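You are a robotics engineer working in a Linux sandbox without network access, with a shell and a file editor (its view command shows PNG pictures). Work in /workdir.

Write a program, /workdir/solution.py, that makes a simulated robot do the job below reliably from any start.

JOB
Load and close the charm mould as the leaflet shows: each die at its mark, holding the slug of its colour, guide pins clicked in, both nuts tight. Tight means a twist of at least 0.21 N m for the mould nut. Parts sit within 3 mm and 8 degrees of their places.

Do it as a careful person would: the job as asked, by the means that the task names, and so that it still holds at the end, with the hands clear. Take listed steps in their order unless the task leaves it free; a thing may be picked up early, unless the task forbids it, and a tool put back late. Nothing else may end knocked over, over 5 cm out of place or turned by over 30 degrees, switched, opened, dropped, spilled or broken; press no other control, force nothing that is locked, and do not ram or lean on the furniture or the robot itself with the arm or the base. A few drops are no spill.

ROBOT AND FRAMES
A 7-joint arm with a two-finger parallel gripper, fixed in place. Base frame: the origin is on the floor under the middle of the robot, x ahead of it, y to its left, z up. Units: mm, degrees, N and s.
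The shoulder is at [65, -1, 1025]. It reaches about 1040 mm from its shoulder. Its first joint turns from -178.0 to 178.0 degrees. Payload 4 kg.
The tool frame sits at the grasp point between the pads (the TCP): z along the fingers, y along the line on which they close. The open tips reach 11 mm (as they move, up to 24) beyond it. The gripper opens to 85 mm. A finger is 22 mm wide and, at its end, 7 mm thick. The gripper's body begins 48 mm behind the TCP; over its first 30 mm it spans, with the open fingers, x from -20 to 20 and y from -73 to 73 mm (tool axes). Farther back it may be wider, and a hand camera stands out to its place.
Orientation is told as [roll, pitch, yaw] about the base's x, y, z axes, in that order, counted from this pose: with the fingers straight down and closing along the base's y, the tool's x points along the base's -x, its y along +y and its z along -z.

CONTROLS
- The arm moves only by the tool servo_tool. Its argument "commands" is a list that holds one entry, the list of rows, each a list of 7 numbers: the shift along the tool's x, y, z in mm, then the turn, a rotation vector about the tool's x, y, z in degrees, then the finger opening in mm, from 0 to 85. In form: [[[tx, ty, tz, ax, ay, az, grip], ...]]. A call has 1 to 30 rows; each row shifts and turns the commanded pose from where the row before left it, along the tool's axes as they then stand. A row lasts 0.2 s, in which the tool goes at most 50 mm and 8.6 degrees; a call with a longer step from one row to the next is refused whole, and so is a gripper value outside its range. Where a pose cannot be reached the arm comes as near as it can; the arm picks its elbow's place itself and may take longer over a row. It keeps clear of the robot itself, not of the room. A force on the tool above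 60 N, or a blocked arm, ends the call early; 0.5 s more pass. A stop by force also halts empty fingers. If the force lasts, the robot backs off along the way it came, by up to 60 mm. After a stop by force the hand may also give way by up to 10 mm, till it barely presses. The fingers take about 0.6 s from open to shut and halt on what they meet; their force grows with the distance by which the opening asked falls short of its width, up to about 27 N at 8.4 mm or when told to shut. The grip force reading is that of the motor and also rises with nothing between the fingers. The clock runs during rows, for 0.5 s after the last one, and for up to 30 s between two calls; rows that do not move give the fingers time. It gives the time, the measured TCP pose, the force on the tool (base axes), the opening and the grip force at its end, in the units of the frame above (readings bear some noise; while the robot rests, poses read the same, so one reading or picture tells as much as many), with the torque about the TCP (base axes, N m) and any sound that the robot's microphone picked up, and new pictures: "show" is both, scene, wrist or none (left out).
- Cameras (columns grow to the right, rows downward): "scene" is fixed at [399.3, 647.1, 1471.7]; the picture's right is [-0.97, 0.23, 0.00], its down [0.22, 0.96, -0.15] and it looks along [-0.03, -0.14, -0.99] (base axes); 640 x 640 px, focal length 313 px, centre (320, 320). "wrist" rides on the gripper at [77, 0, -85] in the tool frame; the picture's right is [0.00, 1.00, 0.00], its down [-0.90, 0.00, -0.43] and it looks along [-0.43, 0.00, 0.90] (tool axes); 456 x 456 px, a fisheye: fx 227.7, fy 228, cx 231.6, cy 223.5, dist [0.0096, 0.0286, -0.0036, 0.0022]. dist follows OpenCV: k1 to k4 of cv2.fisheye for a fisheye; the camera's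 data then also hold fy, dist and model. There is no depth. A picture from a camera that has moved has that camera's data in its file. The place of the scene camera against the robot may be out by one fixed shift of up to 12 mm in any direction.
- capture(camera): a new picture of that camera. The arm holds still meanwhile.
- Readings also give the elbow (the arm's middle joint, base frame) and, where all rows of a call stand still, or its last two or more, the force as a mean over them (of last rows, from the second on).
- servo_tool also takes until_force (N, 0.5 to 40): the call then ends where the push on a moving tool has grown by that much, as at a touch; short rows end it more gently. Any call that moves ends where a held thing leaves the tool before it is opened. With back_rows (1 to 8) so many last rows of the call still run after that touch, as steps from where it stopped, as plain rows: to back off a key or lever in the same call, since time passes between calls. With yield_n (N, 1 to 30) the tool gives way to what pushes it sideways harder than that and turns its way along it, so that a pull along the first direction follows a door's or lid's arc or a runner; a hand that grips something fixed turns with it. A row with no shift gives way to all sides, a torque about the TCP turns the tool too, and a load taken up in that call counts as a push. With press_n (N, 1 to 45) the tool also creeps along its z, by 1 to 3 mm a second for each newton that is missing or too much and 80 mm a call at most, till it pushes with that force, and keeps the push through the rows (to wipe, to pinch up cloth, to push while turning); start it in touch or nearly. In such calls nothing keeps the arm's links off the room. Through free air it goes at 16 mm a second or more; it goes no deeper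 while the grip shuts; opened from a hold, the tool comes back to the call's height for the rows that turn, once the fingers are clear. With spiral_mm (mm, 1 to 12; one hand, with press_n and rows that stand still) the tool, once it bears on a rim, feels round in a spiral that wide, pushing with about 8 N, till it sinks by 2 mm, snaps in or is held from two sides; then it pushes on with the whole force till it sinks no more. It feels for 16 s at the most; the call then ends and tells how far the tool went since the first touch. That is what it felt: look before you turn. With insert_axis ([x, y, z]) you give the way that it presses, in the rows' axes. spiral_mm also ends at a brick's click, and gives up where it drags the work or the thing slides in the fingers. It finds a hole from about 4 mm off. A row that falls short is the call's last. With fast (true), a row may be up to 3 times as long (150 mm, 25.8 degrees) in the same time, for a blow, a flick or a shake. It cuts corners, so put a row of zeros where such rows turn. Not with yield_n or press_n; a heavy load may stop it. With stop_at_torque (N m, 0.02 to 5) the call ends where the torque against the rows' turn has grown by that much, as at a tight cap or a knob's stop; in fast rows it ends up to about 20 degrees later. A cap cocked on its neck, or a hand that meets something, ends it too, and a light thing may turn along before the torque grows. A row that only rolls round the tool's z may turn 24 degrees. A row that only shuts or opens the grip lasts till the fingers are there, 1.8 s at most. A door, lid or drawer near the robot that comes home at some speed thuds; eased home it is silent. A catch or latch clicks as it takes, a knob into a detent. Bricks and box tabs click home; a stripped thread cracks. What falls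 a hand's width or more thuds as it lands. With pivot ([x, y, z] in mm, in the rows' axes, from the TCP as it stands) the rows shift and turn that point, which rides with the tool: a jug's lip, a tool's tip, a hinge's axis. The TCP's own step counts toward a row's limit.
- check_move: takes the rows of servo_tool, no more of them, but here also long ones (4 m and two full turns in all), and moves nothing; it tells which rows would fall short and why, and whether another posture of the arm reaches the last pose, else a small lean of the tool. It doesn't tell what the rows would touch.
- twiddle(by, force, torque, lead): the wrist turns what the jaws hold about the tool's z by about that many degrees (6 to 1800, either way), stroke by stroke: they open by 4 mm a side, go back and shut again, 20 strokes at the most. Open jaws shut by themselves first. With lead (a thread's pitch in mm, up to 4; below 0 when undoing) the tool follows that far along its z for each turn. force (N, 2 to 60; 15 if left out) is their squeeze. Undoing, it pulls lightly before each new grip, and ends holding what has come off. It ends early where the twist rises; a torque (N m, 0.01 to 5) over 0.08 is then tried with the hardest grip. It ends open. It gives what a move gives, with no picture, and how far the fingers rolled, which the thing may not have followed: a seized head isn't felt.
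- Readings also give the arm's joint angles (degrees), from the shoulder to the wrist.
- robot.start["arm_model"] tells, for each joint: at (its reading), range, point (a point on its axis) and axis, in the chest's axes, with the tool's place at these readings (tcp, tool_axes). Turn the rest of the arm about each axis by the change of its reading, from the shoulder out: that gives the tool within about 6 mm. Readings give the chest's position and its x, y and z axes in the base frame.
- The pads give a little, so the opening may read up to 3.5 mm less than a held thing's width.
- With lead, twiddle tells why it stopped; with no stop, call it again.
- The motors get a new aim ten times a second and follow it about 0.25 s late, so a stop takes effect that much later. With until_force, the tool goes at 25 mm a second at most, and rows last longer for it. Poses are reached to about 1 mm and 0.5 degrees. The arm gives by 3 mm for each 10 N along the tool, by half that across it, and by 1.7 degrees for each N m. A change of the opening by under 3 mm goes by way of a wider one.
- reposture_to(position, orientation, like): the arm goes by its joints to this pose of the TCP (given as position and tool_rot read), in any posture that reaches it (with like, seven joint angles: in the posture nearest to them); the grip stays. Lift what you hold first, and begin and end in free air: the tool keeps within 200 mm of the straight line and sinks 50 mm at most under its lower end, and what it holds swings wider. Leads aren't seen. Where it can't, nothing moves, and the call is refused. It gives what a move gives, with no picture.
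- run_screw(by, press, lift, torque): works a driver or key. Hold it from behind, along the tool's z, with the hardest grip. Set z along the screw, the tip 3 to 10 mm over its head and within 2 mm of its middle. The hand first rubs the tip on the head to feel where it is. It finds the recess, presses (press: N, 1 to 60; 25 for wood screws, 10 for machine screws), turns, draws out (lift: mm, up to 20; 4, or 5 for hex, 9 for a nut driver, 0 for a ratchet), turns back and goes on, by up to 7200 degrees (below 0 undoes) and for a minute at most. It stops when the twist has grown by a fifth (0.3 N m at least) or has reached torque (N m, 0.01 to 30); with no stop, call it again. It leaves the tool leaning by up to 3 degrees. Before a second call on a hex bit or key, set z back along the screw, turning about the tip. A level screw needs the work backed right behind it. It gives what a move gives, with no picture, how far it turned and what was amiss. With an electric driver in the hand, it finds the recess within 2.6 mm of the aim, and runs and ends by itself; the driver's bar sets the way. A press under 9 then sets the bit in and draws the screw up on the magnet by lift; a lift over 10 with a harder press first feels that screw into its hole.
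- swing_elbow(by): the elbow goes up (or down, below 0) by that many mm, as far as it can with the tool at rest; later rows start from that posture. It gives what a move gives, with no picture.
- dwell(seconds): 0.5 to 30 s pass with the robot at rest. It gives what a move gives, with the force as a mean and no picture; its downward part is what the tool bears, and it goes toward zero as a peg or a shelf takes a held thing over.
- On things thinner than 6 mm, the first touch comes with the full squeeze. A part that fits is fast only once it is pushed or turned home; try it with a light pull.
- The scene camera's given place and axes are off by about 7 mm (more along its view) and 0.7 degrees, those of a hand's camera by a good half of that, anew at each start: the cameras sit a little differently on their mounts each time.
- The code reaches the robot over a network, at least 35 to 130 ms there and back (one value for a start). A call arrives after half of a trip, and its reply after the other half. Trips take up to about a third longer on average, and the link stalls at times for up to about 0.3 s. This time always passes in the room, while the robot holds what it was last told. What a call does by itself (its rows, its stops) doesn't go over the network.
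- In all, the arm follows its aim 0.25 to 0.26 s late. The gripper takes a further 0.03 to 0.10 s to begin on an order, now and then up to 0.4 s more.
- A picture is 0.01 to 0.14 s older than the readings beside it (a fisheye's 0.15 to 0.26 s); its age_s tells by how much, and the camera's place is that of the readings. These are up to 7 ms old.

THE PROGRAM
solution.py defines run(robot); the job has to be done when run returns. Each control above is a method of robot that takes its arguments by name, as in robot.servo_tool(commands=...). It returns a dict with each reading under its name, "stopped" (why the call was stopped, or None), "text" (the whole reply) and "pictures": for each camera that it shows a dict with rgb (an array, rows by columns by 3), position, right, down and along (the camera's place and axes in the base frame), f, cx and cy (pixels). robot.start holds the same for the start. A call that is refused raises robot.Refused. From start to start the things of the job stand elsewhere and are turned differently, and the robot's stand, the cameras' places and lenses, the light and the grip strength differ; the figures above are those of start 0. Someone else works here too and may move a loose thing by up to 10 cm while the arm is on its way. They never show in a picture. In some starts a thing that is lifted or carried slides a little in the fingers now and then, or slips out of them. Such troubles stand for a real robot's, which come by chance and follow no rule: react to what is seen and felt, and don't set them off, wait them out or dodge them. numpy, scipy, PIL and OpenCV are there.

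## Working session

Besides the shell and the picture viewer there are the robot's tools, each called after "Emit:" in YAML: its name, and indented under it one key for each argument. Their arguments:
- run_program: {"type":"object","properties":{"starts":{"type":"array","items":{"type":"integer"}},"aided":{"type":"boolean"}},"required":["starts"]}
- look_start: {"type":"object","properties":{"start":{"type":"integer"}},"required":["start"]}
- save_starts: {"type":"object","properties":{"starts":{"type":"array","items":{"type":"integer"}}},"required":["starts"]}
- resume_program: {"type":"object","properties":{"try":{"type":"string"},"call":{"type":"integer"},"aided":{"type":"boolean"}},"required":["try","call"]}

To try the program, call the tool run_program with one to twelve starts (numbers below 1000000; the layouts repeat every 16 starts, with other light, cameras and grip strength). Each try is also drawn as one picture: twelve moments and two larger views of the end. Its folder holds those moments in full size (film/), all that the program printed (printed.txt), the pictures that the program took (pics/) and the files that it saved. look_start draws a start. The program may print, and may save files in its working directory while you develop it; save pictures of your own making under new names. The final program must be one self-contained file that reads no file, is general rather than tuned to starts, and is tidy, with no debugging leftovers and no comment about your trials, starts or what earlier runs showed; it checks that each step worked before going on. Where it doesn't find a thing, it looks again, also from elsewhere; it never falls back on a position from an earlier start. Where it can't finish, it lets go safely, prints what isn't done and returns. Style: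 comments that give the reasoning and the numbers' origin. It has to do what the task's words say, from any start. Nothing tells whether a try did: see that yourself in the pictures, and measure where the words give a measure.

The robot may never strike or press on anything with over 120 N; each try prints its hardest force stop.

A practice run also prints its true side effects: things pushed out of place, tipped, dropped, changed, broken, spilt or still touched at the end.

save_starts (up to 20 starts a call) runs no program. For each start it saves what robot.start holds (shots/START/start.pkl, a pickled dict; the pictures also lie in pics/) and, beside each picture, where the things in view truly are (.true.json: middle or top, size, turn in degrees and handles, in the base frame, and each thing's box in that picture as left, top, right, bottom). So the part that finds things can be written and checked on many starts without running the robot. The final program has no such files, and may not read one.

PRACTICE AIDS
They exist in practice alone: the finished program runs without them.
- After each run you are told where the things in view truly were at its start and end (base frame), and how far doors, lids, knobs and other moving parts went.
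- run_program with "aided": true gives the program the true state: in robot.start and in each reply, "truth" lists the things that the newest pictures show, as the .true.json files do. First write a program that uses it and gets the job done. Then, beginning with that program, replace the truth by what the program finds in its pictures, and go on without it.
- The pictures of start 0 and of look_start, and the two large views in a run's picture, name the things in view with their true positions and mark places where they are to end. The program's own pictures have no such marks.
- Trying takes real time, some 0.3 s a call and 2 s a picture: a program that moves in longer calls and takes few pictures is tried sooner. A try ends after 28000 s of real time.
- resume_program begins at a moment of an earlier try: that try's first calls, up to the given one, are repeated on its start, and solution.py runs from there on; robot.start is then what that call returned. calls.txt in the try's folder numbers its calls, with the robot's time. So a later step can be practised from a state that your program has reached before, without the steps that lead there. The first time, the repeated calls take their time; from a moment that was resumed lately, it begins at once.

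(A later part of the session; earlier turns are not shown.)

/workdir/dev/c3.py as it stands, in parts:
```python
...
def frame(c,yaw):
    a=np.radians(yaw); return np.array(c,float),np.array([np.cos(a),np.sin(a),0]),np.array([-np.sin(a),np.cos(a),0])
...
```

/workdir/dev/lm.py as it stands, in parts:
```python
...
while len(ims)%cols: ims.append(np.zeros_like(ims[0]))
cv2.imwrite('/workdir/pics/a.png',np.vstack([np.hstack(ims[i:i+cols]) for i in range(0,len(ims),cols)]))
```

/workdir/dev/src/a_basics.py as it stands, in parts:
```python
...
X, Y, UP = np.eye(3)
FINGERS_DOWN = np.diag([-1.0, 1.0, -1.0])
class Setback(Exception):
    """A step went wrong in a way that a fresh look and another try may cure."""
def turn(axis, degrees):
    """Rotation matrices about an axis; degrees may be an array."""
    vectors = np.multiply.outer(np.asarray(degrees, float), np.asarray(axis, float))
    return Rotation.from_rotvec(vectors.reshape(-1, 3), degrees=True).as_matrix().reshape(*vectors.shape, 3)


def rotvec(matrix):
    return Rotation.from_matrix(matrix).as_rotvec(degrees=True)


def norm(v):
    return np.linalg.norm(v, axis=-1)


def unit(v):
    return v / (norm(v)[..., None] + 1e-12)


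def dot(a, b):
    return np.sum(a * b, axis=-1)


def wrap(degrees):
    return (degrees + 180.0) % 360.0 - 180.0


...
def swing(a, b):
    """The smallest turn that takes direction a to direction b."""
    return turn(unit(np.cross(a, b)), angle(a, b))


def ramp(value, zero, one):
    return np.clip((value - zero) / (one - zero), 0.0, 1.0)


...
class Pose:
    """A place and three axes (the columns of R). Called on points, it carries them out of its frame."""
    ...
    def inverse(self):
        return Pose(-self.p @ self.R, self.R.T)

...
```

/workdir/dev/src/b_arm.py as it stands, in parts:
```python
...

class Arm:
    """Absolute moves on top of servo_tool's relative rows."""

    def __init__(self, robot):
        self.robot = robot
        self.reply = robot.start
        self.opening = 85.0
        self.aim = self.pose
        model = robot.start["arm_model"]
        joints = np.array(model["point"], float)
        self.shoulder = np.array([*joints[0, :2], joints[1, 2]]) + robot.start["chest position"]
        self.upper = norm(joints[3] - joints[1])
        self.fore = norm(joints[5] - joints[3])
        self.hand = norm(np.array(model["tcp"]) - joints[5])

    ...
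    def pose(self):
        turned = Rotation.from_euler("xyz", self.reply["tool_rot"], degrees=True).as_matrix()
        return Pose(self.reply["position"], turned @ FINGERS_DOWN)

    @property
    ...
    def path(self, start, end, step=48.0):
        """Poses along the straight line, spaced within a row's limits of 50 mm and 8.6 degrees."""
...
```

```bash
cd /workdir/dev
cat > src/c_shapes.py <<'EOF'
# ------------------------------------------------------------------------------------------- shapes

class Solid:
    """A box, or an upright cylinder if it is given two sizes (diameter, height)."""

    def __init__(self, size, at=(0, 0, 0), colour=None, outlined=True):
        self.round = len(size) == 2
        self.half = np.array([size[0], size[-2], size[-1]]) / 2
        self.at, self.colour, self.outlined = np.array(at, float), colour, outlined
        rim = ring(2, 0, count=24)[:-1, :2] if self.round else square(2, 2, 0)[:-1, :2]
        self.corners = self.at + self.half * np.array([[x, y, z] for z in (-1, 1) for x, y in rim])

    def distance(self, points):
        """Negative inside."""
        q = np.abs(points - self.at)
        if self.round:
            return np.maximum(np.hypot(q[..., 0], q[..., 1]) - self.half[0], q[..., 2] - self.half[2])
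        return (q - self.half).max(-1)

    def skin(self, step):
        ticks = [np.linspace(-h, h, int(np.ceil(2 * h / step)) + 1) for h in self.half]
        points = np.stack(np.meshgrid(*ticks), -1).reshape(-1, 3) + self.at
        depth = -self.distance(points)
        return points[(depth > -0.3) & (depth < 0.7 * step)]


def ring(diameter, z, x=0.0, y=0.0, count=16):
    a = np.linspace(0, 2 * np.pi, count + 1)
    return np.c_[x + diameter / 2 * np.cos(a), y + diameter / 2 * np.sin(a), z + 0 * a]


def square(length, width, z, x=0.0):
    return np.array([[x + i * length / 2, j * width / 2, z] for i, j in ((1, 1), (-1, 1), (-1, -1), (1, -1), (1, 1))])


def along(line, step):
    """Evenly spaced points on a polyline, and its direction at each."""
    pieces = np.diff(line, axis=0)
    run = np.r_[0, np.cumsum(norm(pieces))]
    count = max(int(run[-1] / step), 8)
    at = (np.arange(count) + 0.5) * run[-1] / count
    k = np.searchsorted(run, at) - 1
    return line[k] + unit(pieces[k]) * (at - run[k])[:, None], unit(pieces[k])


class Kind:
    """A sort of thing: its solids, the rims drawn on its faces, and how it is gripped.

    width is what the jaws close on, top the upper end of that piece, and bite how far the fingertips
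    may reach down it without meeting what the thing stands on or is set into.
    """

    def __init__(self, name, solids, rims=(), width=0.0, top=0.0, bite=0.0, step=3.0):
        self.name, self.solids, self.rims, self.step = name, solids, rims, step
        self.width, self.top, self.bite = width, top, bite
        self.round = solids[0].round
        self.corners = np.vstack([solid.corners for solid in solids])
        self.radius = norm(self.corners).max()
        self.skin = np.vstack([solid.skin(1.0 if self.radius < 50 else 1.4) for solid in solids])


# Sizes measured on the kit with the calibrated wrist camera and the jaws. The base's frame lies in its
# top face with the marks toward -y; the plate's in the middle of its slab.
POCKETS = (-72.0, -24.0, 24.0, 72.0)
MARK_Y = -32.5
PIN_HOLES = ((-108.0, 20.0), (108.0, -20.0))
STUDS = ((-112.0, -17.0), (112.0, 17.0))
BASE_HEIGHT, STUD_TOP = 26.0, 57.5
COLOURS = ("red", "yellow", "blue", "green")

BASE = Kind("base", [Solid((260, 96, BASE_HEIGHT), (0, 0, -BASE_HEIGHT / 2), outlined=False)]
            + [Solid((8, STUD_TOP), (x, y, STUD_TOP / 2)) for x, y in STUDS],
            [square(260, 96, 0)] + [square(33.4, 33.4, 0, x) for x in POCKETS]
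            + [ring(10.5, 0, x, y) for x, y in PIN_HOLES], step=5.0)
BOARD = Kind("board", [Solid((370, 200, 9), colour="wood")], step=8.0)
LEAFLET = Kind("leaflet", [Solid((420, 4, 270))], step=12.0)
DIE = Kind("die", [Solid((32, 32, 23), colour="own")], [ring(23, 11.5)], width=32, top=11.5, bite=10.5)
SLUG = Kind("slug", [Solid((20.6, 15), colour="own")], width=20.6, top=7.5, bite=8.5, step=2.0)
PIN = Kind("pin", [Solid((10, 56), colour="grey")], width=10, top=28, bite=18)
PLATE = Kind("plate", [Solid((256, 68, 8), outlined=False), Solid((68, 18, 22), (0, 0, 15), colour="dark")],
             [square(256, 68, 4)] + [ring(11.4, 4, x, y) for x, y in PIN_HOLES]
             + [ring(9.5, 4, x, y) for x, y in STUDS], width=18, top=26, bite=19, step=5.0)
COLLAR = Kind("collar", [Solid((19.6, 10), colour="dark")], width=19.6, top=5, bite=8.5, step=2.0)
NUT = Kind("nut", [Solid((27.4, 11), colour="brass")], [ring(8, 5.5), ring(8, -5.5)], width=27.4, top=5.5,
           bite=9.5, step=2.5)


class Thing:
    def __init__(self, kind, pose, colour=None):
        self.kind, self.pose, self.colour = kind, pose, colour
        self.score = 0.0

    def __str__(self):
        return f"{self.colour} {self.kind.name}" if self.colour else self.kind.name

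    def distance(self, points):
        local = self.pose.inverse(points)
        return np.min([solid.distance(local) for solid in self.kind.solids], axis=0)


def fingertip(opening):
    """How far the tips reach past the TCP: they swing on 57 mm links, 11 mm when open and 24 at most."""
    return np.sqrt(57.15 ** 2 - (opening / 2 - 5.8) ** 2) - 33.0


def hand_pieces(opening):
    """The hand as convex pieces in the tool frame. Each runs between two rectangles (x0, x1, y0, y1, z)."""
    inner, tip = opening / 2, fingertip(opening)
    pieces = [[(-20, 20, -inner - 31, inner + 31, -48), (-38, 38, -inner - 31, inner + 31, -80)],
              [(-58, 44, -44, 44, -85), (-58, 44, -44, 44, -145)],      # coupling and cable box
              [(-42, 42, -42, 42, -145), (-42, 42, -42, 42, -310)],     # wrist
              [(40, 88, -48, 48, -130), (40, 88, -48, 48, -170)],       # the arm's own camera housing
              [(60, 100, -22, 22, -80), (60, 104, -22, 22, -120)]]      # the wrist camera
    for side in (-1, 1):
        knuckle = (-14, 14, side * inner, side * (inner + 31), tip - 47)
        pieces += [[(-11, 11, side * inner, side * (inner + 7), tip), knuckle],
                   [knuckle, (-20, 20, 0, side * (inner + 31), -48)]]
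    return [np.array([[[[x, y, z] for y in (y0, y1)] for x in (x0, x1)] for x0, x1, y0, y1, z in piece], float)
            for piece in pieces]


EOF
cat > src/d_vision.py <<'EOF'
# ------------------------------------------------------------------------------------------- vision

def colour_maps(rgb):
    """How surely each pixel has each of the kit's colours, from 0 to 1.

    The limits lie between the kit's hues and saturations: wood stays under 0.5 in saturation and brass
    over 0.6; steel and table are nearly colourless and serve for the white balance.
    """
    _, sat, val = cv2.split(cv2.cvtColor(rgb, cv2.COLOR_RGB2HSV))
    neutral = (sat < 0.2) & (val > 0.45) & (val < 0.97)
    if neutral.sum() > 2000:
        cast = rgb[neutral].mean(0)
        rgb = rgb * (cast.mean() / cast) ** 0.7
    hue, sat, val = cv2.split(cv2.cvtColor(cv2.GaussianBlur(rgb, (0, 0), 0.6), cv2.COLOR_RGB2HSV))

    def tint(middle, reach, pale, full):
        return ramp(np.abs(wrap(hue - middle)), reach + 5, reach) * ramp(sat, pale, full) * ramp(val, 0.08, 0.16)

    return {"red": tint(0, 14, 0.3, 0.45), "yellow": tint(54, 10, 0.42, 0.58), "blue": tint(221, 14, 0.26, 0.4),
            "green": tint(128, 26, 0.2, 0.34), "brass": tint(39, 9, 0.47, 0.6),
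            "wood": tint(37, 10, 0.17, 0.27), "dark": ramp(val, 0.46, 0.3) * ramp(sat * val, 0.16, 0.1),
            "grey": ramp(sat, 0.34, 0.2) * ramp(val, 0.2, 0.3)}


class View:
    """One picture of the wrist camera (an OpenCV fisheye)."""

    def __init__(self, reply, mount):
        picture = reply["pictures"]["wrist"]
        self.rgb = picture["rgb"].astype(np.float32) / 255
        self.focal = np.array([picture["f"], picture["fy"]])
        self.centre = np.array([picture["cx"], picture["cy"]])
        self.bend = np.r_[picture["dist"][::-1], 1.0]
        # The TCP reading and the picture's own axes are the steady readings; the mount links them to the lens.
        self.rider = Pose(reply["position"], np.array([picture[key] for key in ("right", "down", "along")]).T)
        self.tool = tool_pose(reply)
        self.camera = self.rider @ mount
        self.maps = colour_maps(self.rgb)
        self.maps["clear"] = self._clear(reply["grip_width"])

    def _clear(self, opening):
        """1 where a pixel is inside the lens's circle and not on the hand."""
        clear = np.zeros(self.rgb.shape[:2], np.uint8)
        cv2.circle(clear, self.centre.astype(int).tolist(), int(1.08 * self.focal[0]), 1, -1)
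        pieces = hand_pieces(opening)
        for piece in [pieces[0], *pieces[-4:]]:
            uv = self.project(self.tool(piece.reshape(-1, 3)))
            cv2.fillConvexPoly(clear, cv2.convexHull(uv.round().astype(np.int32)), 0)
        return cv2.erode(clear, np.ones((5, 5)), borderValue=0).astype(np.float32)

    def project(self, points):
        q = self.camera.inverse(points)
        across = np.hypot(q[..., 0], q[..., 1]) + 1e-9
        off_axis = np.arctan2(across, q[..., 2])
        return q[..., :2] * (off_axis * np.polyval(self.bend, off_axis ** 2) / across)[..., None] * self.focal + self.centre

    def rays(self, uv):
        """Unit directions in the camera's axes."""
        flat = (uv - self.centre) / self.focal
        off_axis = bent = norm(flat)
        for _ in range(8):
            off_axis = bent / np.polyval(self.bend, off_axis ** 2)
        return np.concatenate([unit(flat) * np.sin(off_axis)[..., None], np.cos(off_axis)[..., None]], -1)

    def sample(self, name, uv):
        """The named map (or "rgb") at the pixels; uv has the shape (..., n, 2)."""
        image = self.rgb if name == "rgb" else self.maps[name]
        grid = uv.astype(np.float32).reshape(-1, uv.shape[-2], 2)
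        values = cv2.remap(image, grid, None, cv2.INTER_CUBIC if name == "rgb" else cv2.INTER_LINEAR)
        return values.reshape(uv.shape[:-1] + image.shape[2:])


def calibrate(views, mount):
    """The mount at which matched features' rays meet, and the points where they do.

    The camera's given place is several millimetres off, more than the parts' play.
    """
    sift = cv2.SIFT_create(contrastThreshold=0.015, enable_precise_upscale=True)
    features = []
    for view in views:
        grey = (cv2.cvtColor(view.rgb, cv2.COLOR_RGB2GRAY) * 255).astype(np.uint8)
        mask = cv2.erode(view.maps["clear"], np.ones((13, 13))).astype(np.uint8)
        spots, codes = sift.detectAndCompute(grey, mask)
        if len(spots) > 10:
            features.append((view.rider, view.rays(np.array([spot.pt for spot in spots])), codes))
    matches = [[(rider.p, rider.R, rays[k]) for (rider, rays, _), k in ((a, best.queryIdx), (b, best.trainIdx))]
               for a, b in itertools.combinations(features, 2) if norm(a[0].p - b[0].p) > 25
               for best, second in cv2.BFMatcher().knnMatch(a[2], b[2], k=2) if best.distance < 0.75 * second.distance]
    if len(matches) < 150:
        raise Setback("too little texture to calibrate the camera")
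    place, axes, rays = (np.array([[side[k] for side in match] for match in matches]) for k in range(3))

    def geometry(x):
        eyes = place + axes @ (mount.p + x[:3])
        sights = np.einsum("nkij,nkj->nki", axes, rays @ (turn(x[3:], 1) @ mount.R).T)
        return eyes[:, 0], eyes[:, 1] - eyes[:, 0], sights[:, 0], sights[:, 1]

    def misses(x):
        _, baseline, first, second = geometry(x)
        a, b = np.cross(baseline, first), np.cross(baseline, second)
        return views[0].focal[0] * dot(a, second) / np.sqrt(dot(a, a) + dot(b, b))

    x = np.zeros(6)
    for pixels in (2.0, 0.3):
        x = least_squares(misses, x, loss="cauchy", f_scale=pixels).x
    eye, baseline, first, second = geometry(x)
    across = np.cross(first, second)
    depth = dot(np.cross(baseline, second), across) / dot(across, across)
    good = (np.abs(misses(x)) < 0.6) & (norm(across) > 0.06) & (depth > 80)
    return Pose(mount.p + x[:3], turn(x[3:], 1) @ mount.R), (eye + first * depth[:, None])[good]


def model_edges(thing, view, others):
    """Points on the thing's outline and rims that the view can see, their directions, and the colour inside."""
    eye = thing.pose.inverse(view.camera.p)
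    lines = [(rim, None) for rim in thing.kind.rims]
    for solid in thing.kind.solids:
        if solid.outlined:
            sights = unit(solid.corners - eye)
            flat = sights @ swing(UP, sights.mean(0))
            order = cv2.convexHull((flat[:, :2] / flat[:, 2:]).astype(np.float32), returnPoints=False)[:, 0]
            lines.append((solid.corners[np.r_[order, order[0]]], thing.colour if solid.colour == "own" else solid.colour))
    samples = [along(line, thing.kind.step) for line, _ in lines]
    points = thing.pose(np.vstack([p for p, _ in samples]))
    directions = np.vstack([d for _, d in samples]) @ thing.pose.R.T
    colours = np.concatenate([[colour or ""] * len(p) for (p, _), (_, colour) in zip(samples, lines)])
    lookout = points[:, None] + unit(view.camera.p - points)[:, None] * np.r_[2:20:3, 20:100:7][:, None]
    seen = (view.sample("clear", view.project(points)) > 0.99) & (thing.distance(lookout).min(1) > -0.5)
    for other in others:
        if other is not thing and norm(other.pose.p - thing.pose.p) < other.kind.radius + thing.kind.radius + 60:
            seen &= other.distance(lookout).min(1) > (-0.5 if other.kind.radius > 50 else 0.3)
    return points[seen], directions[seen], colours[seen]


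def picture_edges(view, points, directions, colours, reach):
    """Looks up to reach pixels across each model edge for the picture's edge.

    Returns the normal of the plane through the lens and the edge found, and how distinct that is (0 to 1).
    """
    uv = view.project(points)
    run = unit(view.project(points + directions) - uv)
    out = run[:, ::-1] * [1, -1]
    offsets = np.arange(-reach - 2, reach + 2.1, 0.5)
    across = uv[:, None] + offsets[:, None] * out[:, None]
    profile = np.mean([view.sample("rgb", across + k * run[:, None]) for k in (-1, 0, 1)], axis=0)
    slope = norm(ndimage.gaussian_filter1d(np.sqrt(np.abs(profile)), 1.3, axis=1, order=1))
    weight = np.ones_like(slope)
    for colour in set(colours) - {""}:
        own = view.sample(colour, across[colours == colour])
        weight[colours == colour, 4:-4] = np.clip(own[:, :-8] - own[:, 8:], 0, 1) * 0.9 + 0.1
    weight *= view.sample("clear", across) > 0.5
    peak = (slope >= np.roll(slope, 1, 1)) & (slope > np.roll(slope, -1, 1)) & (np.abs(offsets) <= reach)
    # Grain makes slopes of about 0.004 a sample, the kit's edges 0.015 and more.
    merit = peak * weight * np.sqrt(slope) * np.exp(-(offsets / reach) ** 2)
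    k, rows = merit.argmax(1).clip(1, len(offsets) - 2), np.arange(len(uv))
    before, at, after = slope[rows, k - 1], slope[rows, k], slope[rows, k + 1]
    shift = offsets[k] + 0.25 * (after - before) / (2 * at - before - after + 1e-9)
    sights = view.rays(uv + np.clip(shift, -reach, reach)[:, None] * out) @ view.camera.R.T
    distinct = (merit[rows, k] > 0) * ramp(at, 0.004, 0.012) * ramp(weight[rows, k], 0, 0.4)
    return unit(np.cross(sights, directions)), distinct


def fit(thing, views, others=(), shift=(20, 20, 20), tilt=(30, 30, 30), reaches=(5, 3, 2), frame=np.eye(3)):
    """Moves the thing till its edges lie on those in the views; its score is the share of them that then do.

    shift and tilt say how far it may be from its present pose, along and about the frame's axes.
    """
    start = thing.pose
    stiffness = np.r_[1 / np.array(shift), 1 / np.radians(tilt)]
    thing.score = 0.0
    for reach in reaches:
        found = []
        for view in views:
            points, directions, colours = model_edges(thing, view, others)
            if len(points) >= 6:
                normals, distinct = picture_edges(view, points, directions, colours, reach)
                normals *= (view.focal[0] / norm(points - view.camera.p))[:, None]
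                found.append((thing.pose.inverse(points), normals, normals @ view.camera.p, distinct))
        if not found:
            break
        local, normals, offsets, distinct = map(np.concatenate, zip(*found))
        for _ in range(5):
            points = thing.pose(local)
            miss = dot(normals, points) - offsets
            weight = np.sqrt(distinct) / (1 + (miss / (0.45 * reach)) ** 2)
            rows = np.c_[normals @ frame, np.cross(points - thing.pose.p, normals) @ frame] * weight[:, None]
            moved = np.r_[(thing.pose.p - start.p) @ frame, np.radians(rotvec(thing.pose.R @ start.R.T)) @ frame]
            step = np.linalg.solve(rows.T @ rows + np.diag(stiffness ** 2), -rows.T @ (miss * weight) - stiffness ** 2 * moved)
            thing.pose = Pose(thing.pose.p + frame @ step[:3], turn(frame @ step[3:], np.degrees(1)) @ thing.pose.R)
        thing.score = np.sum(distinct * np.exp(-(miss / 1.0) ** 2)) / (len(miss) + 2)
        thing.miss = miss
    return thing.score


EOF
python3 - <<'EOF'
import re
s=open('/workdir/dev/src/b_arm.py').read()
s=s.replace('''class Arm:
    """Abs''','''def tool_pose(reply):
    return Pose(reply["position"], Rotation.from_euler("xyz", reply["tool_rot"], degrees=True).as_matrix() @ FINGERS_DOWN)


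class Arm:
    """Abs''').replace('''        turned = Rotation.from_euler("xyz", self.reply["tool_rot"], degrees=True).as_matrix()
        return Pose(self.reply["position"], turned @ FINGERS_DOWN)
''','''        return tool_pose(self.reply)
''')
open('/workdir/dev/src/b_arm.py','w').write(s)
EOF
cat > lib.py <<'EOF'
import glob,pickle,time,sys,os
os.environ.setdefault('OMP_NUM_THREADS','1'); os.environ.setdefault('OPENBLAS_NUM_THREADS','1')
exec(compile(''.join(open(f).read() for f in sorted(glob.glob('/workdir/dev/src/*.py'))),'/workdir/dev/all.py','exec'))
open('/workdir/dev/all.py','w').write(''.join(open(f).read() for f in sorted(glob.glob('/workdir/dev/src/*.py'))))
np.set_printoptions(precision=2,suppress=True,linewidth=170)
def logs(pat='0[01][09]'):
    return sorted(glob.glob(f'/workdir/runs/{pat}_start*/log.pkl'),key=lambda s:int(s.split('start')[1].split('/')[0]))
def reply(l): return dict(l['read'],pictures=dict(wrist=l['pic']))
def load(f,n=10):
    log=pickle.load(open(f,'rb')); r=reply(log[0]); pic=log[0]['pic']
    C=np.array([pic[k] for k in ('right','down','along')]).T
    m0=Pose((np.array(pic['position'])-r['position'])@C)
    cf=f.replace('log.pkl','cal.pkl')
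    if os.path.exists(cf): p,R,cloud=pickle.load(open(cf,'rb')); m=Pose(p,R)
    else:
        m,cloud=calibrate([View(reply(l),m0) for l in log[:n]],m0); pickle.dump((m.p,m.R,cloud),open(cf,'wb'))
    log[0]['truth']=log[0]['read']['truth']
    return log,[View(reply(l),m) for l in log],m,cloud
def truths(log,rng):
    T=[]
    for i in rng:
        for t in log[i]['truth']:
            if not any(o['name']==t['name'] and norm(np.array(o['centre'])-t['centre'])<8 for o in T): T.append(t)
    return T
def thing_of(t):
    n=t['name']; c=np.array(t['centre'],float); R=turn(UP,t['yaw'])
    if 'die' in n: return Thing(DIE,Pose(c,R),dict(h='red',s='yellow',f='blue',b='green')[n[0]])
    if 'base' in n: return Thing(BASE,Pose(c-[0,0,16],R))
    if 'plate' in n: return Thing(PLATE,Pose(c-[0,0,11],R))
    if 'board' in n: return Thing(BOARD,Pose([c[0],c[1],784.5],R))
    for k,K in (('slug',SLUG),('pin',PIN),('collar',COLLAR),('nut',NUT)):
        if k in n: return Thing(K,Pose(c,R))
def draw(v,things,sc=3,box=None,others=None):
    im=cv2.resize((v.rgb[...,::-1]*255*(0.6+0.4*v.maps['clear'][...,None])).astype(np.uint8),None,fx=sc,fy=sc,interpolation=cv2.INTER_CUBIC)
    for t in things:
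        p,_,_=model_edges(t,v,things if others is None else others)
        for q in v.project(p): cv2.circle(im,tuple(((q+.5)*sc-.5).round().astype(int).tolist()),1 if sc>2 else 0,(255,0,255),-1)
    if box is not None:
        c,h=box; im=cv2.getRectSubPix(im,(int(2*h*sc),int(2*h*sc)),tuple(map(float,(v.project(c)+.5)*sc)))
    return im
def sheet(ims,cols,out='/workdir/pics/a.png'):
    ims=list(ims)
    while len(ims)%cols: ims.append(np.zeros_like(ims[0]))
    cv2.imwrite(out,np.vstack([np.hstack(ims[i:i+cols]) for i in range(0,len(ims),cols)]))
EOF
cat > f1.py <<'EOF'
from lib import *
E={}
for f in logs()[:]:
    t0=time.time(); log,V,m,cloud=load(f); T=truths(log,range(1,8)); things=[]
    for t in T:
        th=thing_of(t)
        if th is None: continue
        if th.kind is SLUG: th.colour=max(COLOURS,key=lambda c:sum(v.sample(c,v.project(th.pose.p[None]))[0] for v in V[1:8]))
        th.true=th.pose; th.t=t; things.append(th)
    t1=time.time()
    for th in things:
        if th.t['tilt']: continue
        fit(th,V[1:8],things); E.setdefault(th.kind.name,[]).append(np.r_[th.pose.p-th.true.p,rotvec(th.pose.R@th.true.R.T),th.score])
    d=np.array([th.pose.p-th.true.p for th in things if not th.t['tilt']])
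    print(f[13:25],np.median(d,0),round(t1-t0,1),round(time.time()-t1,1))
    if '16' in f: sheet([draw(V[i],things,2) for i in (4,9)],2)
for k,e in E.items(): e=np.array(e); print(f'{k:7s}',len(e),'mean',e.mean(0),'sd',e.std(0),'minscore',e[:,6].min().round(2))
EOF
python3 f1.py
```

```text
/010_start16 [-0.23 -0.39  4.11] 3.7 1.9
/010_start17 [-0.64 -0.79  0.1 ] 4.2 1.6
/009_start18 [ 1.24 -0.23  0.11] 2.9 1.6
/010_start19 [ 0.32  0.81 -6.31] 3.0 1.6
/010_start20 [-0.34 -0.62  6.5 ] 2.5 1.7
/010_start21 [-0.5  -0.34 -0.22] 2.9 1.4
/009_start22 [ 0.5  -0.13  2.91] 2.8 2.0
/009_start23 [ 0.36  0.22 -1.08] 2.6 1.2
/009_start24 [0.19 0.27 0.55] 2.7 1.7
/010_start25 [ 0.33  0.04 -0.81] 2.4 1.7
/010_start26 [ 0.18 -1.13  4.58] 2.7 1.3
/010_start27 [-0.02 -0.31 -0.43] 2.3 1.1
/010_start28 [-0.25 -0.09  6.1 ] 2.3 1.2
/010_start29 [-0.13  0.26 -0.58] 2.3 1.0
/010_start30 [ 0.69  0.48 -1.34] 2.4 1.3
/010_start31 [ 0.54 -0.08  1.12] 2.5 1.4
base    16 mean [-0.22  0.34  0.85  0.22  0.07 -0.06  0.77] sd [0.62 0.82 3.13 0.35 0.36 0.39 0.05] minscore 0.69
die     52 mean [-0.16 -0.12  1.23 -0.41  0.31 -0.14  0.75] sd [0.65 0.6  3.4  1.67 1.54 0.84 0.07] minscore 0.58
slug    64 mean [ 0.13  0.12  1.37  0.61  1.12 -2.23  0.78] sd [ 0.68  0.62  3.24  2.75  3.39 17.01  0.06] minscore 0.67
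plate   16 mean [ 0.06 -0.08  0.46  0.31 -0.3   0.03  0.74] sd [0.57 0.63 3.14 0.73 0.72 0.18 0.06] minscore 0.64
collar  27 mean [ 0.32 -0.08  0.84 -1.34  0.65  1.8   0.82] sd [ 0.78  0.64  3.23  5.5   5.63 21.42  0.07] minscore 0.69
pin     32 mean [ 0.18 -0.39 -2.67  0.01 -0.01 -3.98  0.37] sd [ 1.5   1.04  3.86  1.54  1.66 20.73  0.06] minscore 0.27
nut     31 mean [ 0.3  -0.27  1.01  5.83 -1.39  2.74  0.77] sd [ 0.81  0.78  3.23  3.78  3.73 16.58  0.07] minscore 0.63
board   6 mean [ 1.01 -0.88  0.91  0.18 -0.24 -0.07  0.6 ] sd [0.73 0.59 2.08 0.35 0.34 0.15 0.05] minscore 0.52
```

View /workdir/pics/a.png

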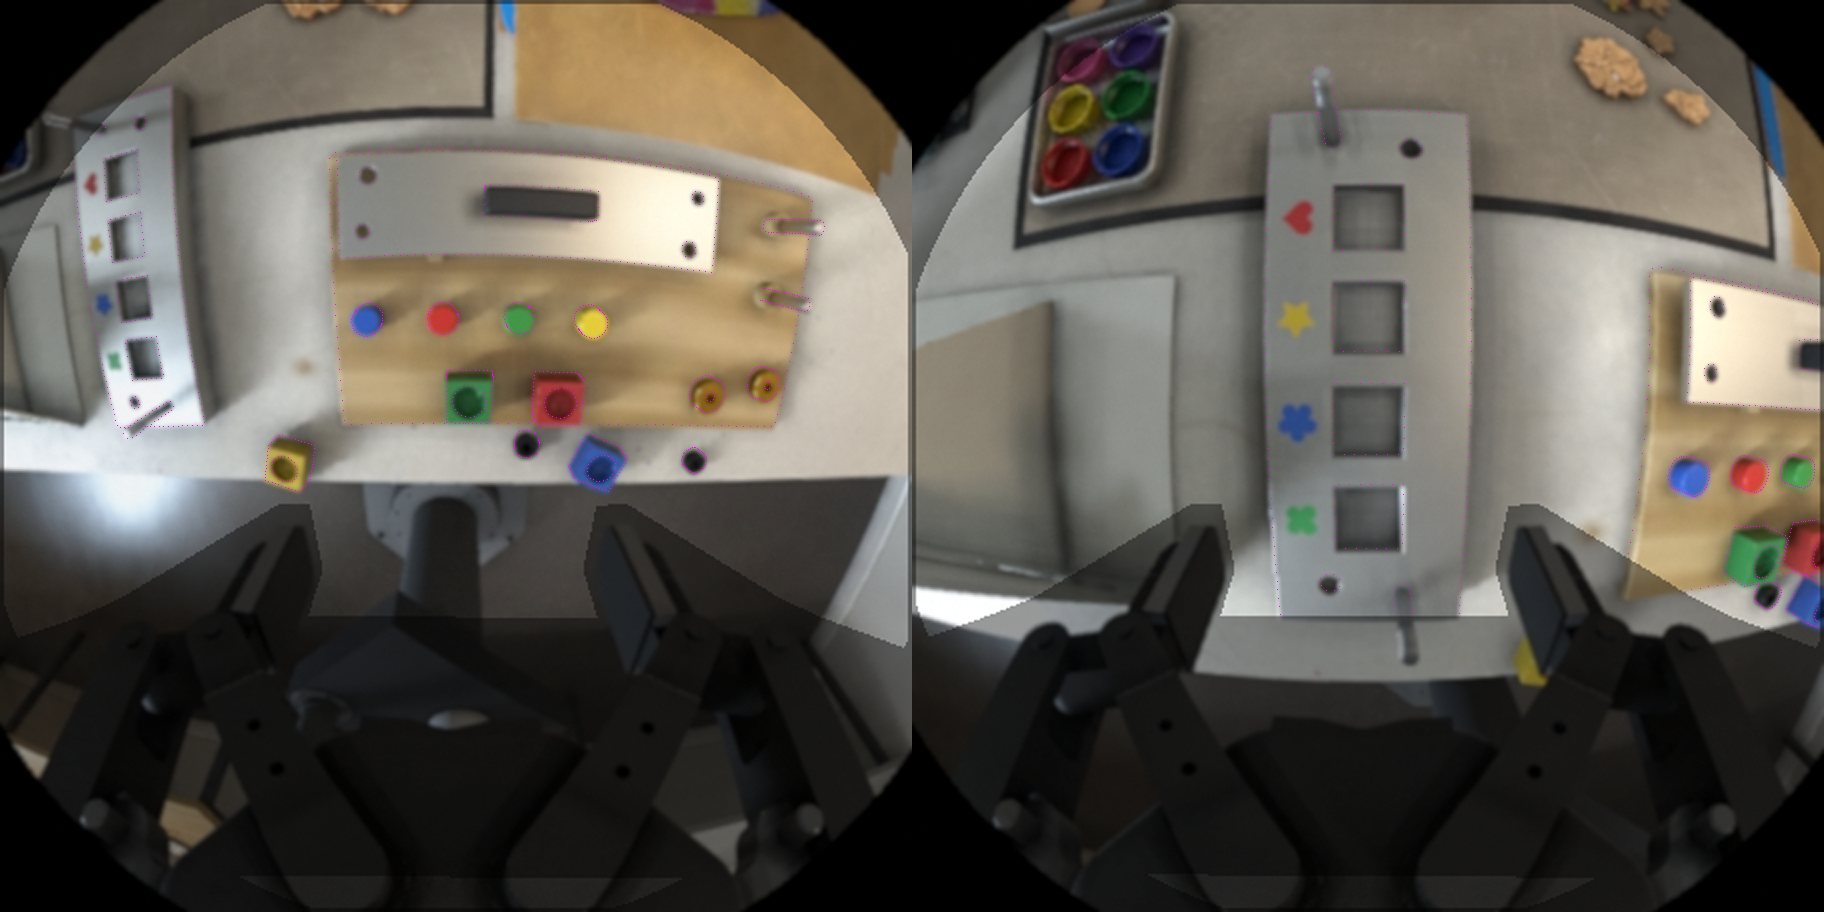

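```bash
cd /workdir/dev && cat > f2.py <<'EOF'
from lib import *
for pat,n in (('011',11),('010',10)):
  for f in logs(pat)[:8]:
    log,V,m,cloud=load(f,n); T=truths(log,range(1,8)); things=[thing_of(t) for t in T if t['tilt']==0 and ('die' in t['name'] or 'plate' in t['name'] or 'base' in t['name'])]
    d=[]
    for th in things: p=th.pose.p; fit(th,V[1:n],things); d.append(th.pose.p-p)
    # picture position vs reading
    A=np.vstack([np.c_[v.rider.R,np.eye(3)] for v in V]); b=np.concatenate([np.array(l['pic']['position'])-l['read']['position'] for l in log])
    x=np.linalg.lstsq(A,b,rcond=None)[0]; r=(b-A@x).reshape(-1,3)
    Rs=np.array([rotvec(v.tool.R.T@v.rider.R@V[0].rider.R.T@V[0].tool.R) for v in V])
    print(f[13:25],'err',np.median(d,0),'mount',V[0].tool.R.T@V[0].rider.R@m.p,'world',x[3:],'res',r.std(0),'rot',Rs.std(0),log[3]['pic'].get('age_s'))
EOF
python3 f2.py
```

```text
/011_start16 err [0.   0.05 1.66] mount [ 80.98   2.12 -91.9 ] world [ 0.54 -1.22 -0.44] res [0.17 0.13 0.13] rot [0.04 0.02 0.02] 0.211
/011_start18 err [-0.19 -0.17  0.46] mount [ 71.9    2.66 -79.53] world [ 0.97  0.2  -0.44] res [0.09 0.12 0.19] rot [0.03 0.02 0.03] 0.164
/011_start19 err [0.15 0.65 0.51] mount [ 77.88  -0.76 -82.11] world [-0.25  1.69 -0.43] res [0.12 0.13 0.19] rot [0.1  0.09 0.03] 0.251
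/011_start20 err [-0.76 -0.46  2.54] mount [ 75.25  -0.33 -83.88] world [-1.22  0.65 -0.37] res [0.13 0.12 0.21] rot [0.08 0.09 0.02] 0.193
/011_start21 err [-0.06 -0.28  0.58] mount [ 74.02   1.57 -84.88] world [-0.8   1.22 -0.67] res [0.11 0.09 0.26] rot [0.05 0.06 0.03] 0.201
/011_start23 err [ 0.63  0.28 -0.42] mount [ 74.7   -2.4  -83.43] world [ 0.32  0.96 -0.4 ] res [0.18 0.13 0.09] rot [0.06 0.06 0.03] 0.249
/011_start26 err [-0.69 -0.32  0.48] mount [ 75.87  -0.07 -85.72] world [-1.43 -0.46 -0.43] res [0.14 0.17 0.16] rot [0.08 0.07 0.03] 0.236
/011_start28 err [-0.44 -0.38  1.84] mount [ 73.02   3.77 -80.31] world [-0.41  1.09 -0.65] res [0.11 0.19 0.11] rot [0.03 0.05 0.03] 0.208
/010_start16 err [-0.16 -0.27  4.39] mount [ 80.43   2.6  -95.37] world [ 0.58 -1.26 -0.44] res [0.4  0.34 0.24] rot [0.06 0.04 0.04] 0.213
/010_start17 err [-1.09 -0.93  0.46] mount [ 75.38   1.13 -90.6 ] world [-0.17 -1.13 -0.75] res [0.29 0.23 0.26] rot [0.08 0.08 0.04] 0.206
/010_start19 err [ 0.4   0.99 -5.92] mount [ 77.91   0.11 -76.62] world [-0.17  1.84 -1.13] res [0.21 0.24 0.29] rot [0.08 0.08 0.05] 0.225
/010_start20 err [-0.56 -0.57  7.19] mount [ 75.21   0.39 -89.59] world [-1.37  0.79 -0.48] res [0.21 0.22 0.18] rot [0.09 0.1  0.06] 0.201
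/010_start21 err [-0.26 -0.13 -0.08] mount [ 74.36   1.41 -85.  ] world [-0.77  1.11 -0.37] res [0.26 0.27 0.28] rot [0.06 0.05 0.06] 0.212
/010_start25 err [ 0.46 -0.05  0.43] mount [ 75.02   1.38 -79.76] world [ 1.36 -0.31 -0.68] res [0.36 0.31 0.3 ] rot [0.08 0.07 0.06] 0.222
/010_start26 err [-0.04 -0.71  4.58] mount [ 76.35  -1.12 -91.55] world [-1.52 -0.44 -0.32] res [0.22 0.22 0.22] rot [0.07 0.06 0.08] 0.248
/010_start27 err [-0.16 -0.09  0.03] mount [ 76.39   1.51 -91.23] world [-0.98 -0.82 -0.92] res [0.33 0.26 0.2 ] rot [0.07 0.06 0.05] 0.155
```

```bash
cd /workdir/dev && cat > f3.py <<'EOF'
from lib import *
from scipy.sparse import lil_matrix
def measure(things,V):
    obs=[]
    for j,th in enumerate(things):
        for i,v in enumerate(V):
            p,d,c=model_edges(th,v,things)
            if len(p)<10: continue
            n,w=picture_edges(v,p,d,c,2); k=w>.5
            p,d,n=p[k],d[k],n[k]
            if len(p)<10: continue
            # recover the measured pixel
            q=p-n*dot(n,p-v.camera.p)[:,None]; uv=v.project(q); run=unit(v.project(q+d)-uv)
            obs.append((j,i,th.pose.inverse(p),uv,run[:,::-1]*[1,-1],c[k]!=''))
    return obs
for f in logs('011'):
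    log,V,m,cloud=load(f,11); T=truths(log,range(1,11)); V=V[1:]
    things=[thing_of(t) for t in T if t['tilt']==0 and any(k in t['name'] for k in('die','plate','base','collar'))]
    true=[th.pose.p for th in things]
    for th in things: fit(th,V,things)
    obs=measure(things,V); P0=[th.pose for th in things]; f0=V[0].focal.copy(); c0=V[0].centre.copy()
    out=f[17:25]
    for mode in (0,1,2):
        def res(x):
            for i,v in enumerate(V):
                v.camera=v.rider@Pose(m.p+x[:3],turn(x[3:6],1)@m.R); v.focal=f0*(1+x[6]/100*(mode==1)); v.centre=c0+x[7:9]*(mode==1)
                if mode==2: v.camera=Pose(v.camera.p,turn(x[6:9],1)@v.camera.R)
            P=[Pose(p.p+x[9+6*j:12+6*j],turn(x[12+6*j:15+6*j],1)@p.R) for j,p in enumerate(P0)]
            return np.concatenate([dot(V[i].project(P[j](l))-uv,n) for j,i,l,uv,n,_ in obs]+[x*.01])
        x=np.zeros(9+6*len(things))
        for it in range(4):
            r=res(x); J=np.array([(res(x+1e-3*e)-r)/1e-3 for e in np.eye(len(x))]).T; w=1/(1+(r/.6)**2)
            x=x-np.linalg.lstsq(J*w[:,None],r*w,rcond=None)[0]
        r=res(x); e=np.median([p.p+x[9+6*j:12+6*j]-true[j] for j,p in enumerate(P0)],0)
        out+=f' | {np.median(abs(r)):.3f} {e}'+(f' {x[6:9]}' if mode else '')
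    print(out)
EOF
time python3 f3.py
```

```text
_start16 | 0.334 [ 0.16 -0.25  0.99] | 0.331 [ 0.09 -0.13  0.75] [ 0.39 -2.45  1.02] | 0.331 [-0.33 -0.02  0.99] [ 0.04  0.07 -0.05]
_start18 | 0.228 [0.02 0.02 0.29] | 0.227 [ 0.03 -0.01  0.31] [0.29 0.94 0.51] | 0.223 [-0.26 -0.29  0.12] [-0.05  0.06 -0.04]
_start19 | 0.252 [0.37 0.51 0.31] | 0.242 [0.42 0.52 0.14] [0.46 0.45 0.66] | 0.247 [ 0.56 -0.09  0.21] [-0.11 -0.04  0.08]
_start20 | 0.330 [-0.4  -0.43  1.72] | 0.324 [-0.48 -0.36  1.27] [-0.03 -2.13 -0.91] | 0.323 [ 0.21 -0.04  1.82] [ 0.06 -0.1   0.05]
_start21 | 0.191 [-0.21 -0.25  0.26] | 0.188 [-0.3  -0.28  0.43] [ 0.4  -0.46  2.08] | 0.188 [-0.88 -0.54  0.21] [-0.05  0.08  0.06]
_start23 | 0.280 [ 0.2  -0.04 -0.45] | 0.287 [ 0.15 -0.01 -0.63] [ 0.1  -0.93  0.9 ] | 0.271 [-0.38  0.97 -0.17] [ 0.17  0.08 -0.07]
_start26 | 0.286 [-0.46 -0.5   0.53] | 0.283 [-0.47 -0.5   0.57] [-0.04  0.36 -0.53] | 0.284 [-0.15  0.05  0.56] [ 0.09 -0.05 -0.  ]
_start28 | 0.255 [-0.32 -0.16  1.12] | 0.252 [-0.34 -0.15  1.11] [ 0.25 -1.32  0.8 ] | 0.244 [-0.73  0.6   1.37] [0.13 0.05 0.04]
real	0m58.596s
user	0m55.145s
sys	0m0.816s
```

```bash
cd /workdir/dev && cat > f4.py <<'EOF'
from lib import *
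import copy
PADS=Kind('pads',[Solid((22,7,30),(0,s*46,11-15),colour='dark') for s in (-1,1)],step=1.5)
ims=[]
for f in logs('011')[:6]:
    log,V,m,cloud=load(f,11); W=[]
    for v in V:
        w=copy.copy(v); w.camera=v.tool.inverse@v.camera; w.maps=dict(v.maps,clear=np.ones((456,456),np.float32)); W.append(w)
    w=copy.copy(W[1]); w.rgb=np.mean([v.rgb for v in V],0)**.7
    th=Thing(PADS,Pose([0,0,0]))
    im=draw(w,[th],5); ims.append(np.hstack([im[5*250:5*340,5*100:5*175],im[5*250:5*340,5*288:5*363]])); print([l['read']['grip_width'] for l in log][:5])
sheet(ims,2)
EOF
time python3 f4.py
```

```text
[85.1, 85.1, 85.1, 85.1, 85.1]
[85.3, 85.3, 85.3, 85.3, 85.3]
[85.4, 85.4, 85.4, 85.4, 85.4]
[85.1, 85.1, 85.1, 85.1, 85.1]
[85.1, 85.1, 85.1, 85.1, 85.1]
[85.3, 85.3, 85.3, 85.3, 85.3]
real	0m6.201s
user	0m4.717s
sys	0m0.917s
```

View /workdir/pics/a.png

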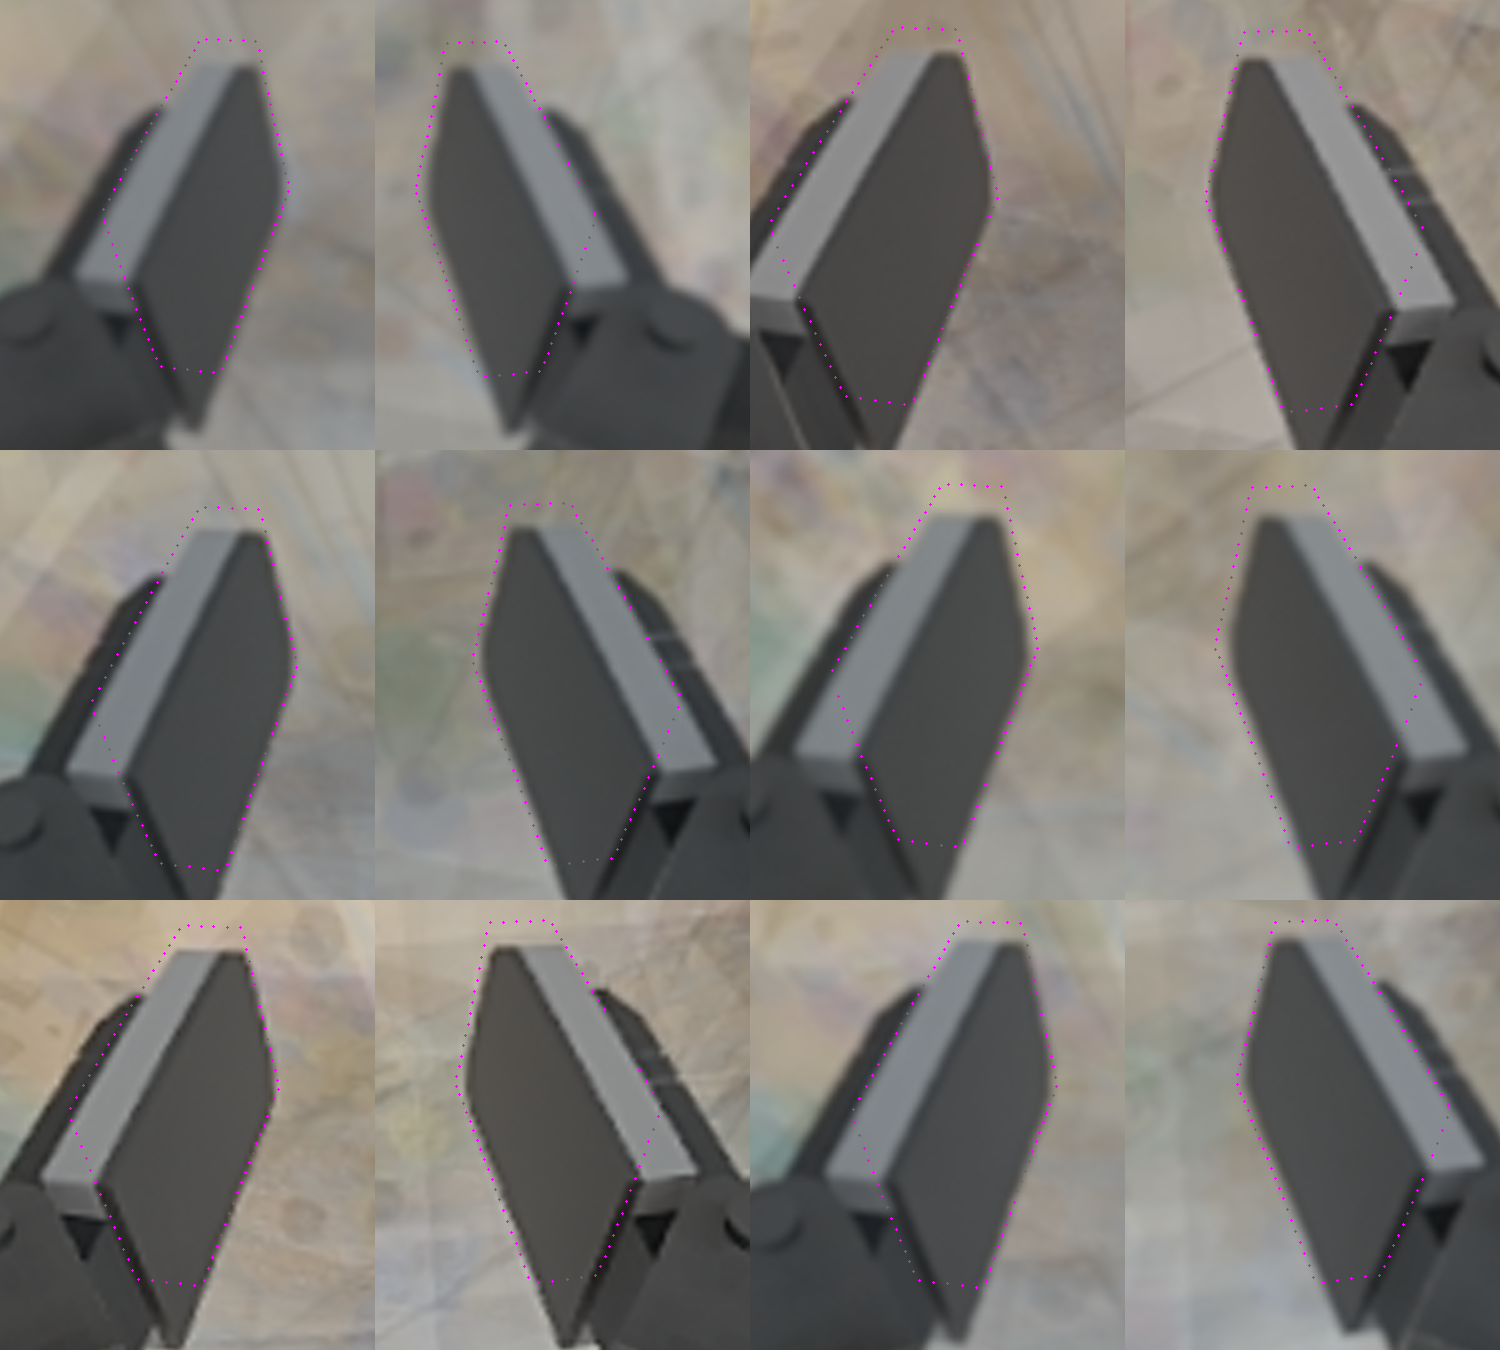

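```bash
cd /workdir/dev && cat > f5.py <<'EOF'
from lib import *
import copy
def pads(y,x,z0,z1):
    return Kind('pads',[Solid((1,1,1),(0,0,500),outlined=False)],[np.array([[x,s*y,z1],[x,s*y,z0],[-x,s*y,z0],[-x,s*y,z1]]) for s in (-1,1)],step=1.0)
D=[]
for pat,n in (('011',11),('0[01][09]',10)):
  for f in logs(pat):
    log,V,m,cloud=load(f,n); T=truths(log,range(1,8)); things=[thing_of(t) for t in T if t['tilt']==0 and ('plate' in t['name'] or 'base' in t['name'] or 'collar' in t['name'])]
    d=[]
    for th in things: p=th.pose.p; fit(th,V[1:n],things); d.append(th.pose.p-p)
    w=copy.copy(V[1]); w.rgb=np.mean([v.rgb for v in V[:n]],0); w.camera=w.tool.inverse@w.camera; w.maps=dict(clear=np.ones((456,456),np.float32))
    D.append((f[13:25],w,np.median(d,0),log[1]['read']['grip_width']))
pickle.dump([(a,w.__dict__|dict(camera=(w.camera.p,w.camera.R),rider=0,tool=0),d,g) for a,w,d,g in D],open('pads.pkl','wb'))
for y,x,z0 in [(42.5,11,8),(42.5,10.5,8),(42.5,11,7)]:
    K=pads(y,x,z0,-24); out=[]
    for name,w,d,g in D:
        best=None
        for dz in (-6,-3,0,3,6):
            th=Thing(K,Pose([0,0,dz])); fit(th,[w],shift=(3,3,8),tilt=(.01,)*3,reaches=(3,2,2))
            if best is None or th.score>best.score: best=th
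        out.append(np.r_[best.pose.p,best.pose.p[2]+d[2],best.score,g])
        if z0==8 and x==11: print(name,out[-1],d)
    out=np.array(out); print(y,x,z0,out.mean(0),out.std(0))
EOF
time python3 f5.py
```

```text
/011_start16 [ 1.72  0.36  1.03  1.26  0.76 85.1 ] [-0.07 -0.19  0.23]
/011_start18 [ 1.35  0.09  2.58  2.01  0.62 85.3 ] [ 0.12  0.34 -0.57]
/011_start19 [ 0.44  0.35  2.17  1.82  0.62 85.4 ] [ 0.32  0.57 -0.35]
/011_start20 [ 1.82  0.28  0.24  1.13  0.73 85.1 ] [-0.44 -0.52  0.89]
/011_start21 [ 0.12  0.43  1.94  1.97  0.86 85.1 ] [-0.03 -0.36  0.03]
/011_start23 [ 2.02  0.13  2.5   2.08  0.68 85.3 ] [ 0.07 -0.38 -0.42]
/011_start26 [ 1.45  0.43  2.08  1.02  0.7  85.1 ] [-0.18 -0.32 -1.06]
/011_start28 [ 1.62  0.31  1.52  2.76  0.66 85.2 ] [-0.4  -0.27  1.25]
/010_start16 [ 1.38  0.62 -2.27  1.58  0.78 85.1 ] [-0.19 -0.3   3.86]
/010_start17 [ 1.    0.58  1.06  0.81  0.68 85.2 ] [-0.88 -0.68 -0.26]
/009_start18 [ 1.97  0.75  1.22  1.81  0.63 85.3 ] [ 1.37 -0.21  0.59]
/010_start19 [ 1.66  0.84  7.66  2.05  0.6  85.4 ] [ 0.44  1.02 -5.61]
/010_start20 [ 1.77  0.73 -5.44  0.28  0.74 85.1 ] [ 0.01 -0.89  5.72]
/010_start21 [ 0.54  0.25  1.82  1.82  0.75 85.1 ] [-0.37 -0.35 -0.  ]
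/009_start22 [ 1.54  1.09 -2.23  0.73  0.66 85.3 ] [ 0.55 -0.49  2.96]
/009_start23 [ 2.02  0.27  1.15  0.28  0.67 85.3 ] [ 0.43  0.3  -0.88]
/009_start24 [ 1.41  0.03  0.86  1.74  0.68 85.4 ] [0.41 0.4  0.87]
/010_start25 [ 1.25  0.69  2.21  0.75  0.72 84.9 ] [ 0.53  0.03 -1.46]
/010_start26 [ 1.91 -0.33 -3.75  0.37  0.7  85.1 ] [-0.5  -0.51  4.12]
/010_start27 [ 0.6   0.38  1.14  1.03  0.75 85.  ] [-0.02 -0.1  -0.1 ]
/010_start28 [ 0.2   1.7  -1.97  3.75  0.67 85.2 ] [ 0.45 -0.23  5.71]
/010_start29 [ 1.23  0.21  2.75  2.06  0.65 85.3 ] [ 0.19  0.43 -0.7 ]
/010_start30 [ 0.06 -0.82  2.54  1.22  0.59 85.3 ] [ 0.64  1.03 -1.32]
/010_start31 [ 2.26 -0.19  1.01  1.73  0.71 85.4 ] [ 0.41 -0.11  0.72]
42.5 11 8 [ 1.31  0.38  0.91  1.5   0.69 85.21] [0.64 0.48 2.54 0.79 0.06 0.14]
42.5 10.5 8 [ 0.43  0.39  0.71  1.3   0.68 85.21] [0.64 0.34 2.43 0.99 0.09 0.14]
42.5 11 7 [ 1.25  0.39  1.91  2.5   0.69 85.21] [0.64 0.48 2.54 0.79 0.06 0.14]
real	0m44.017s
user	0m40.001s
sys	0m3.813s
```

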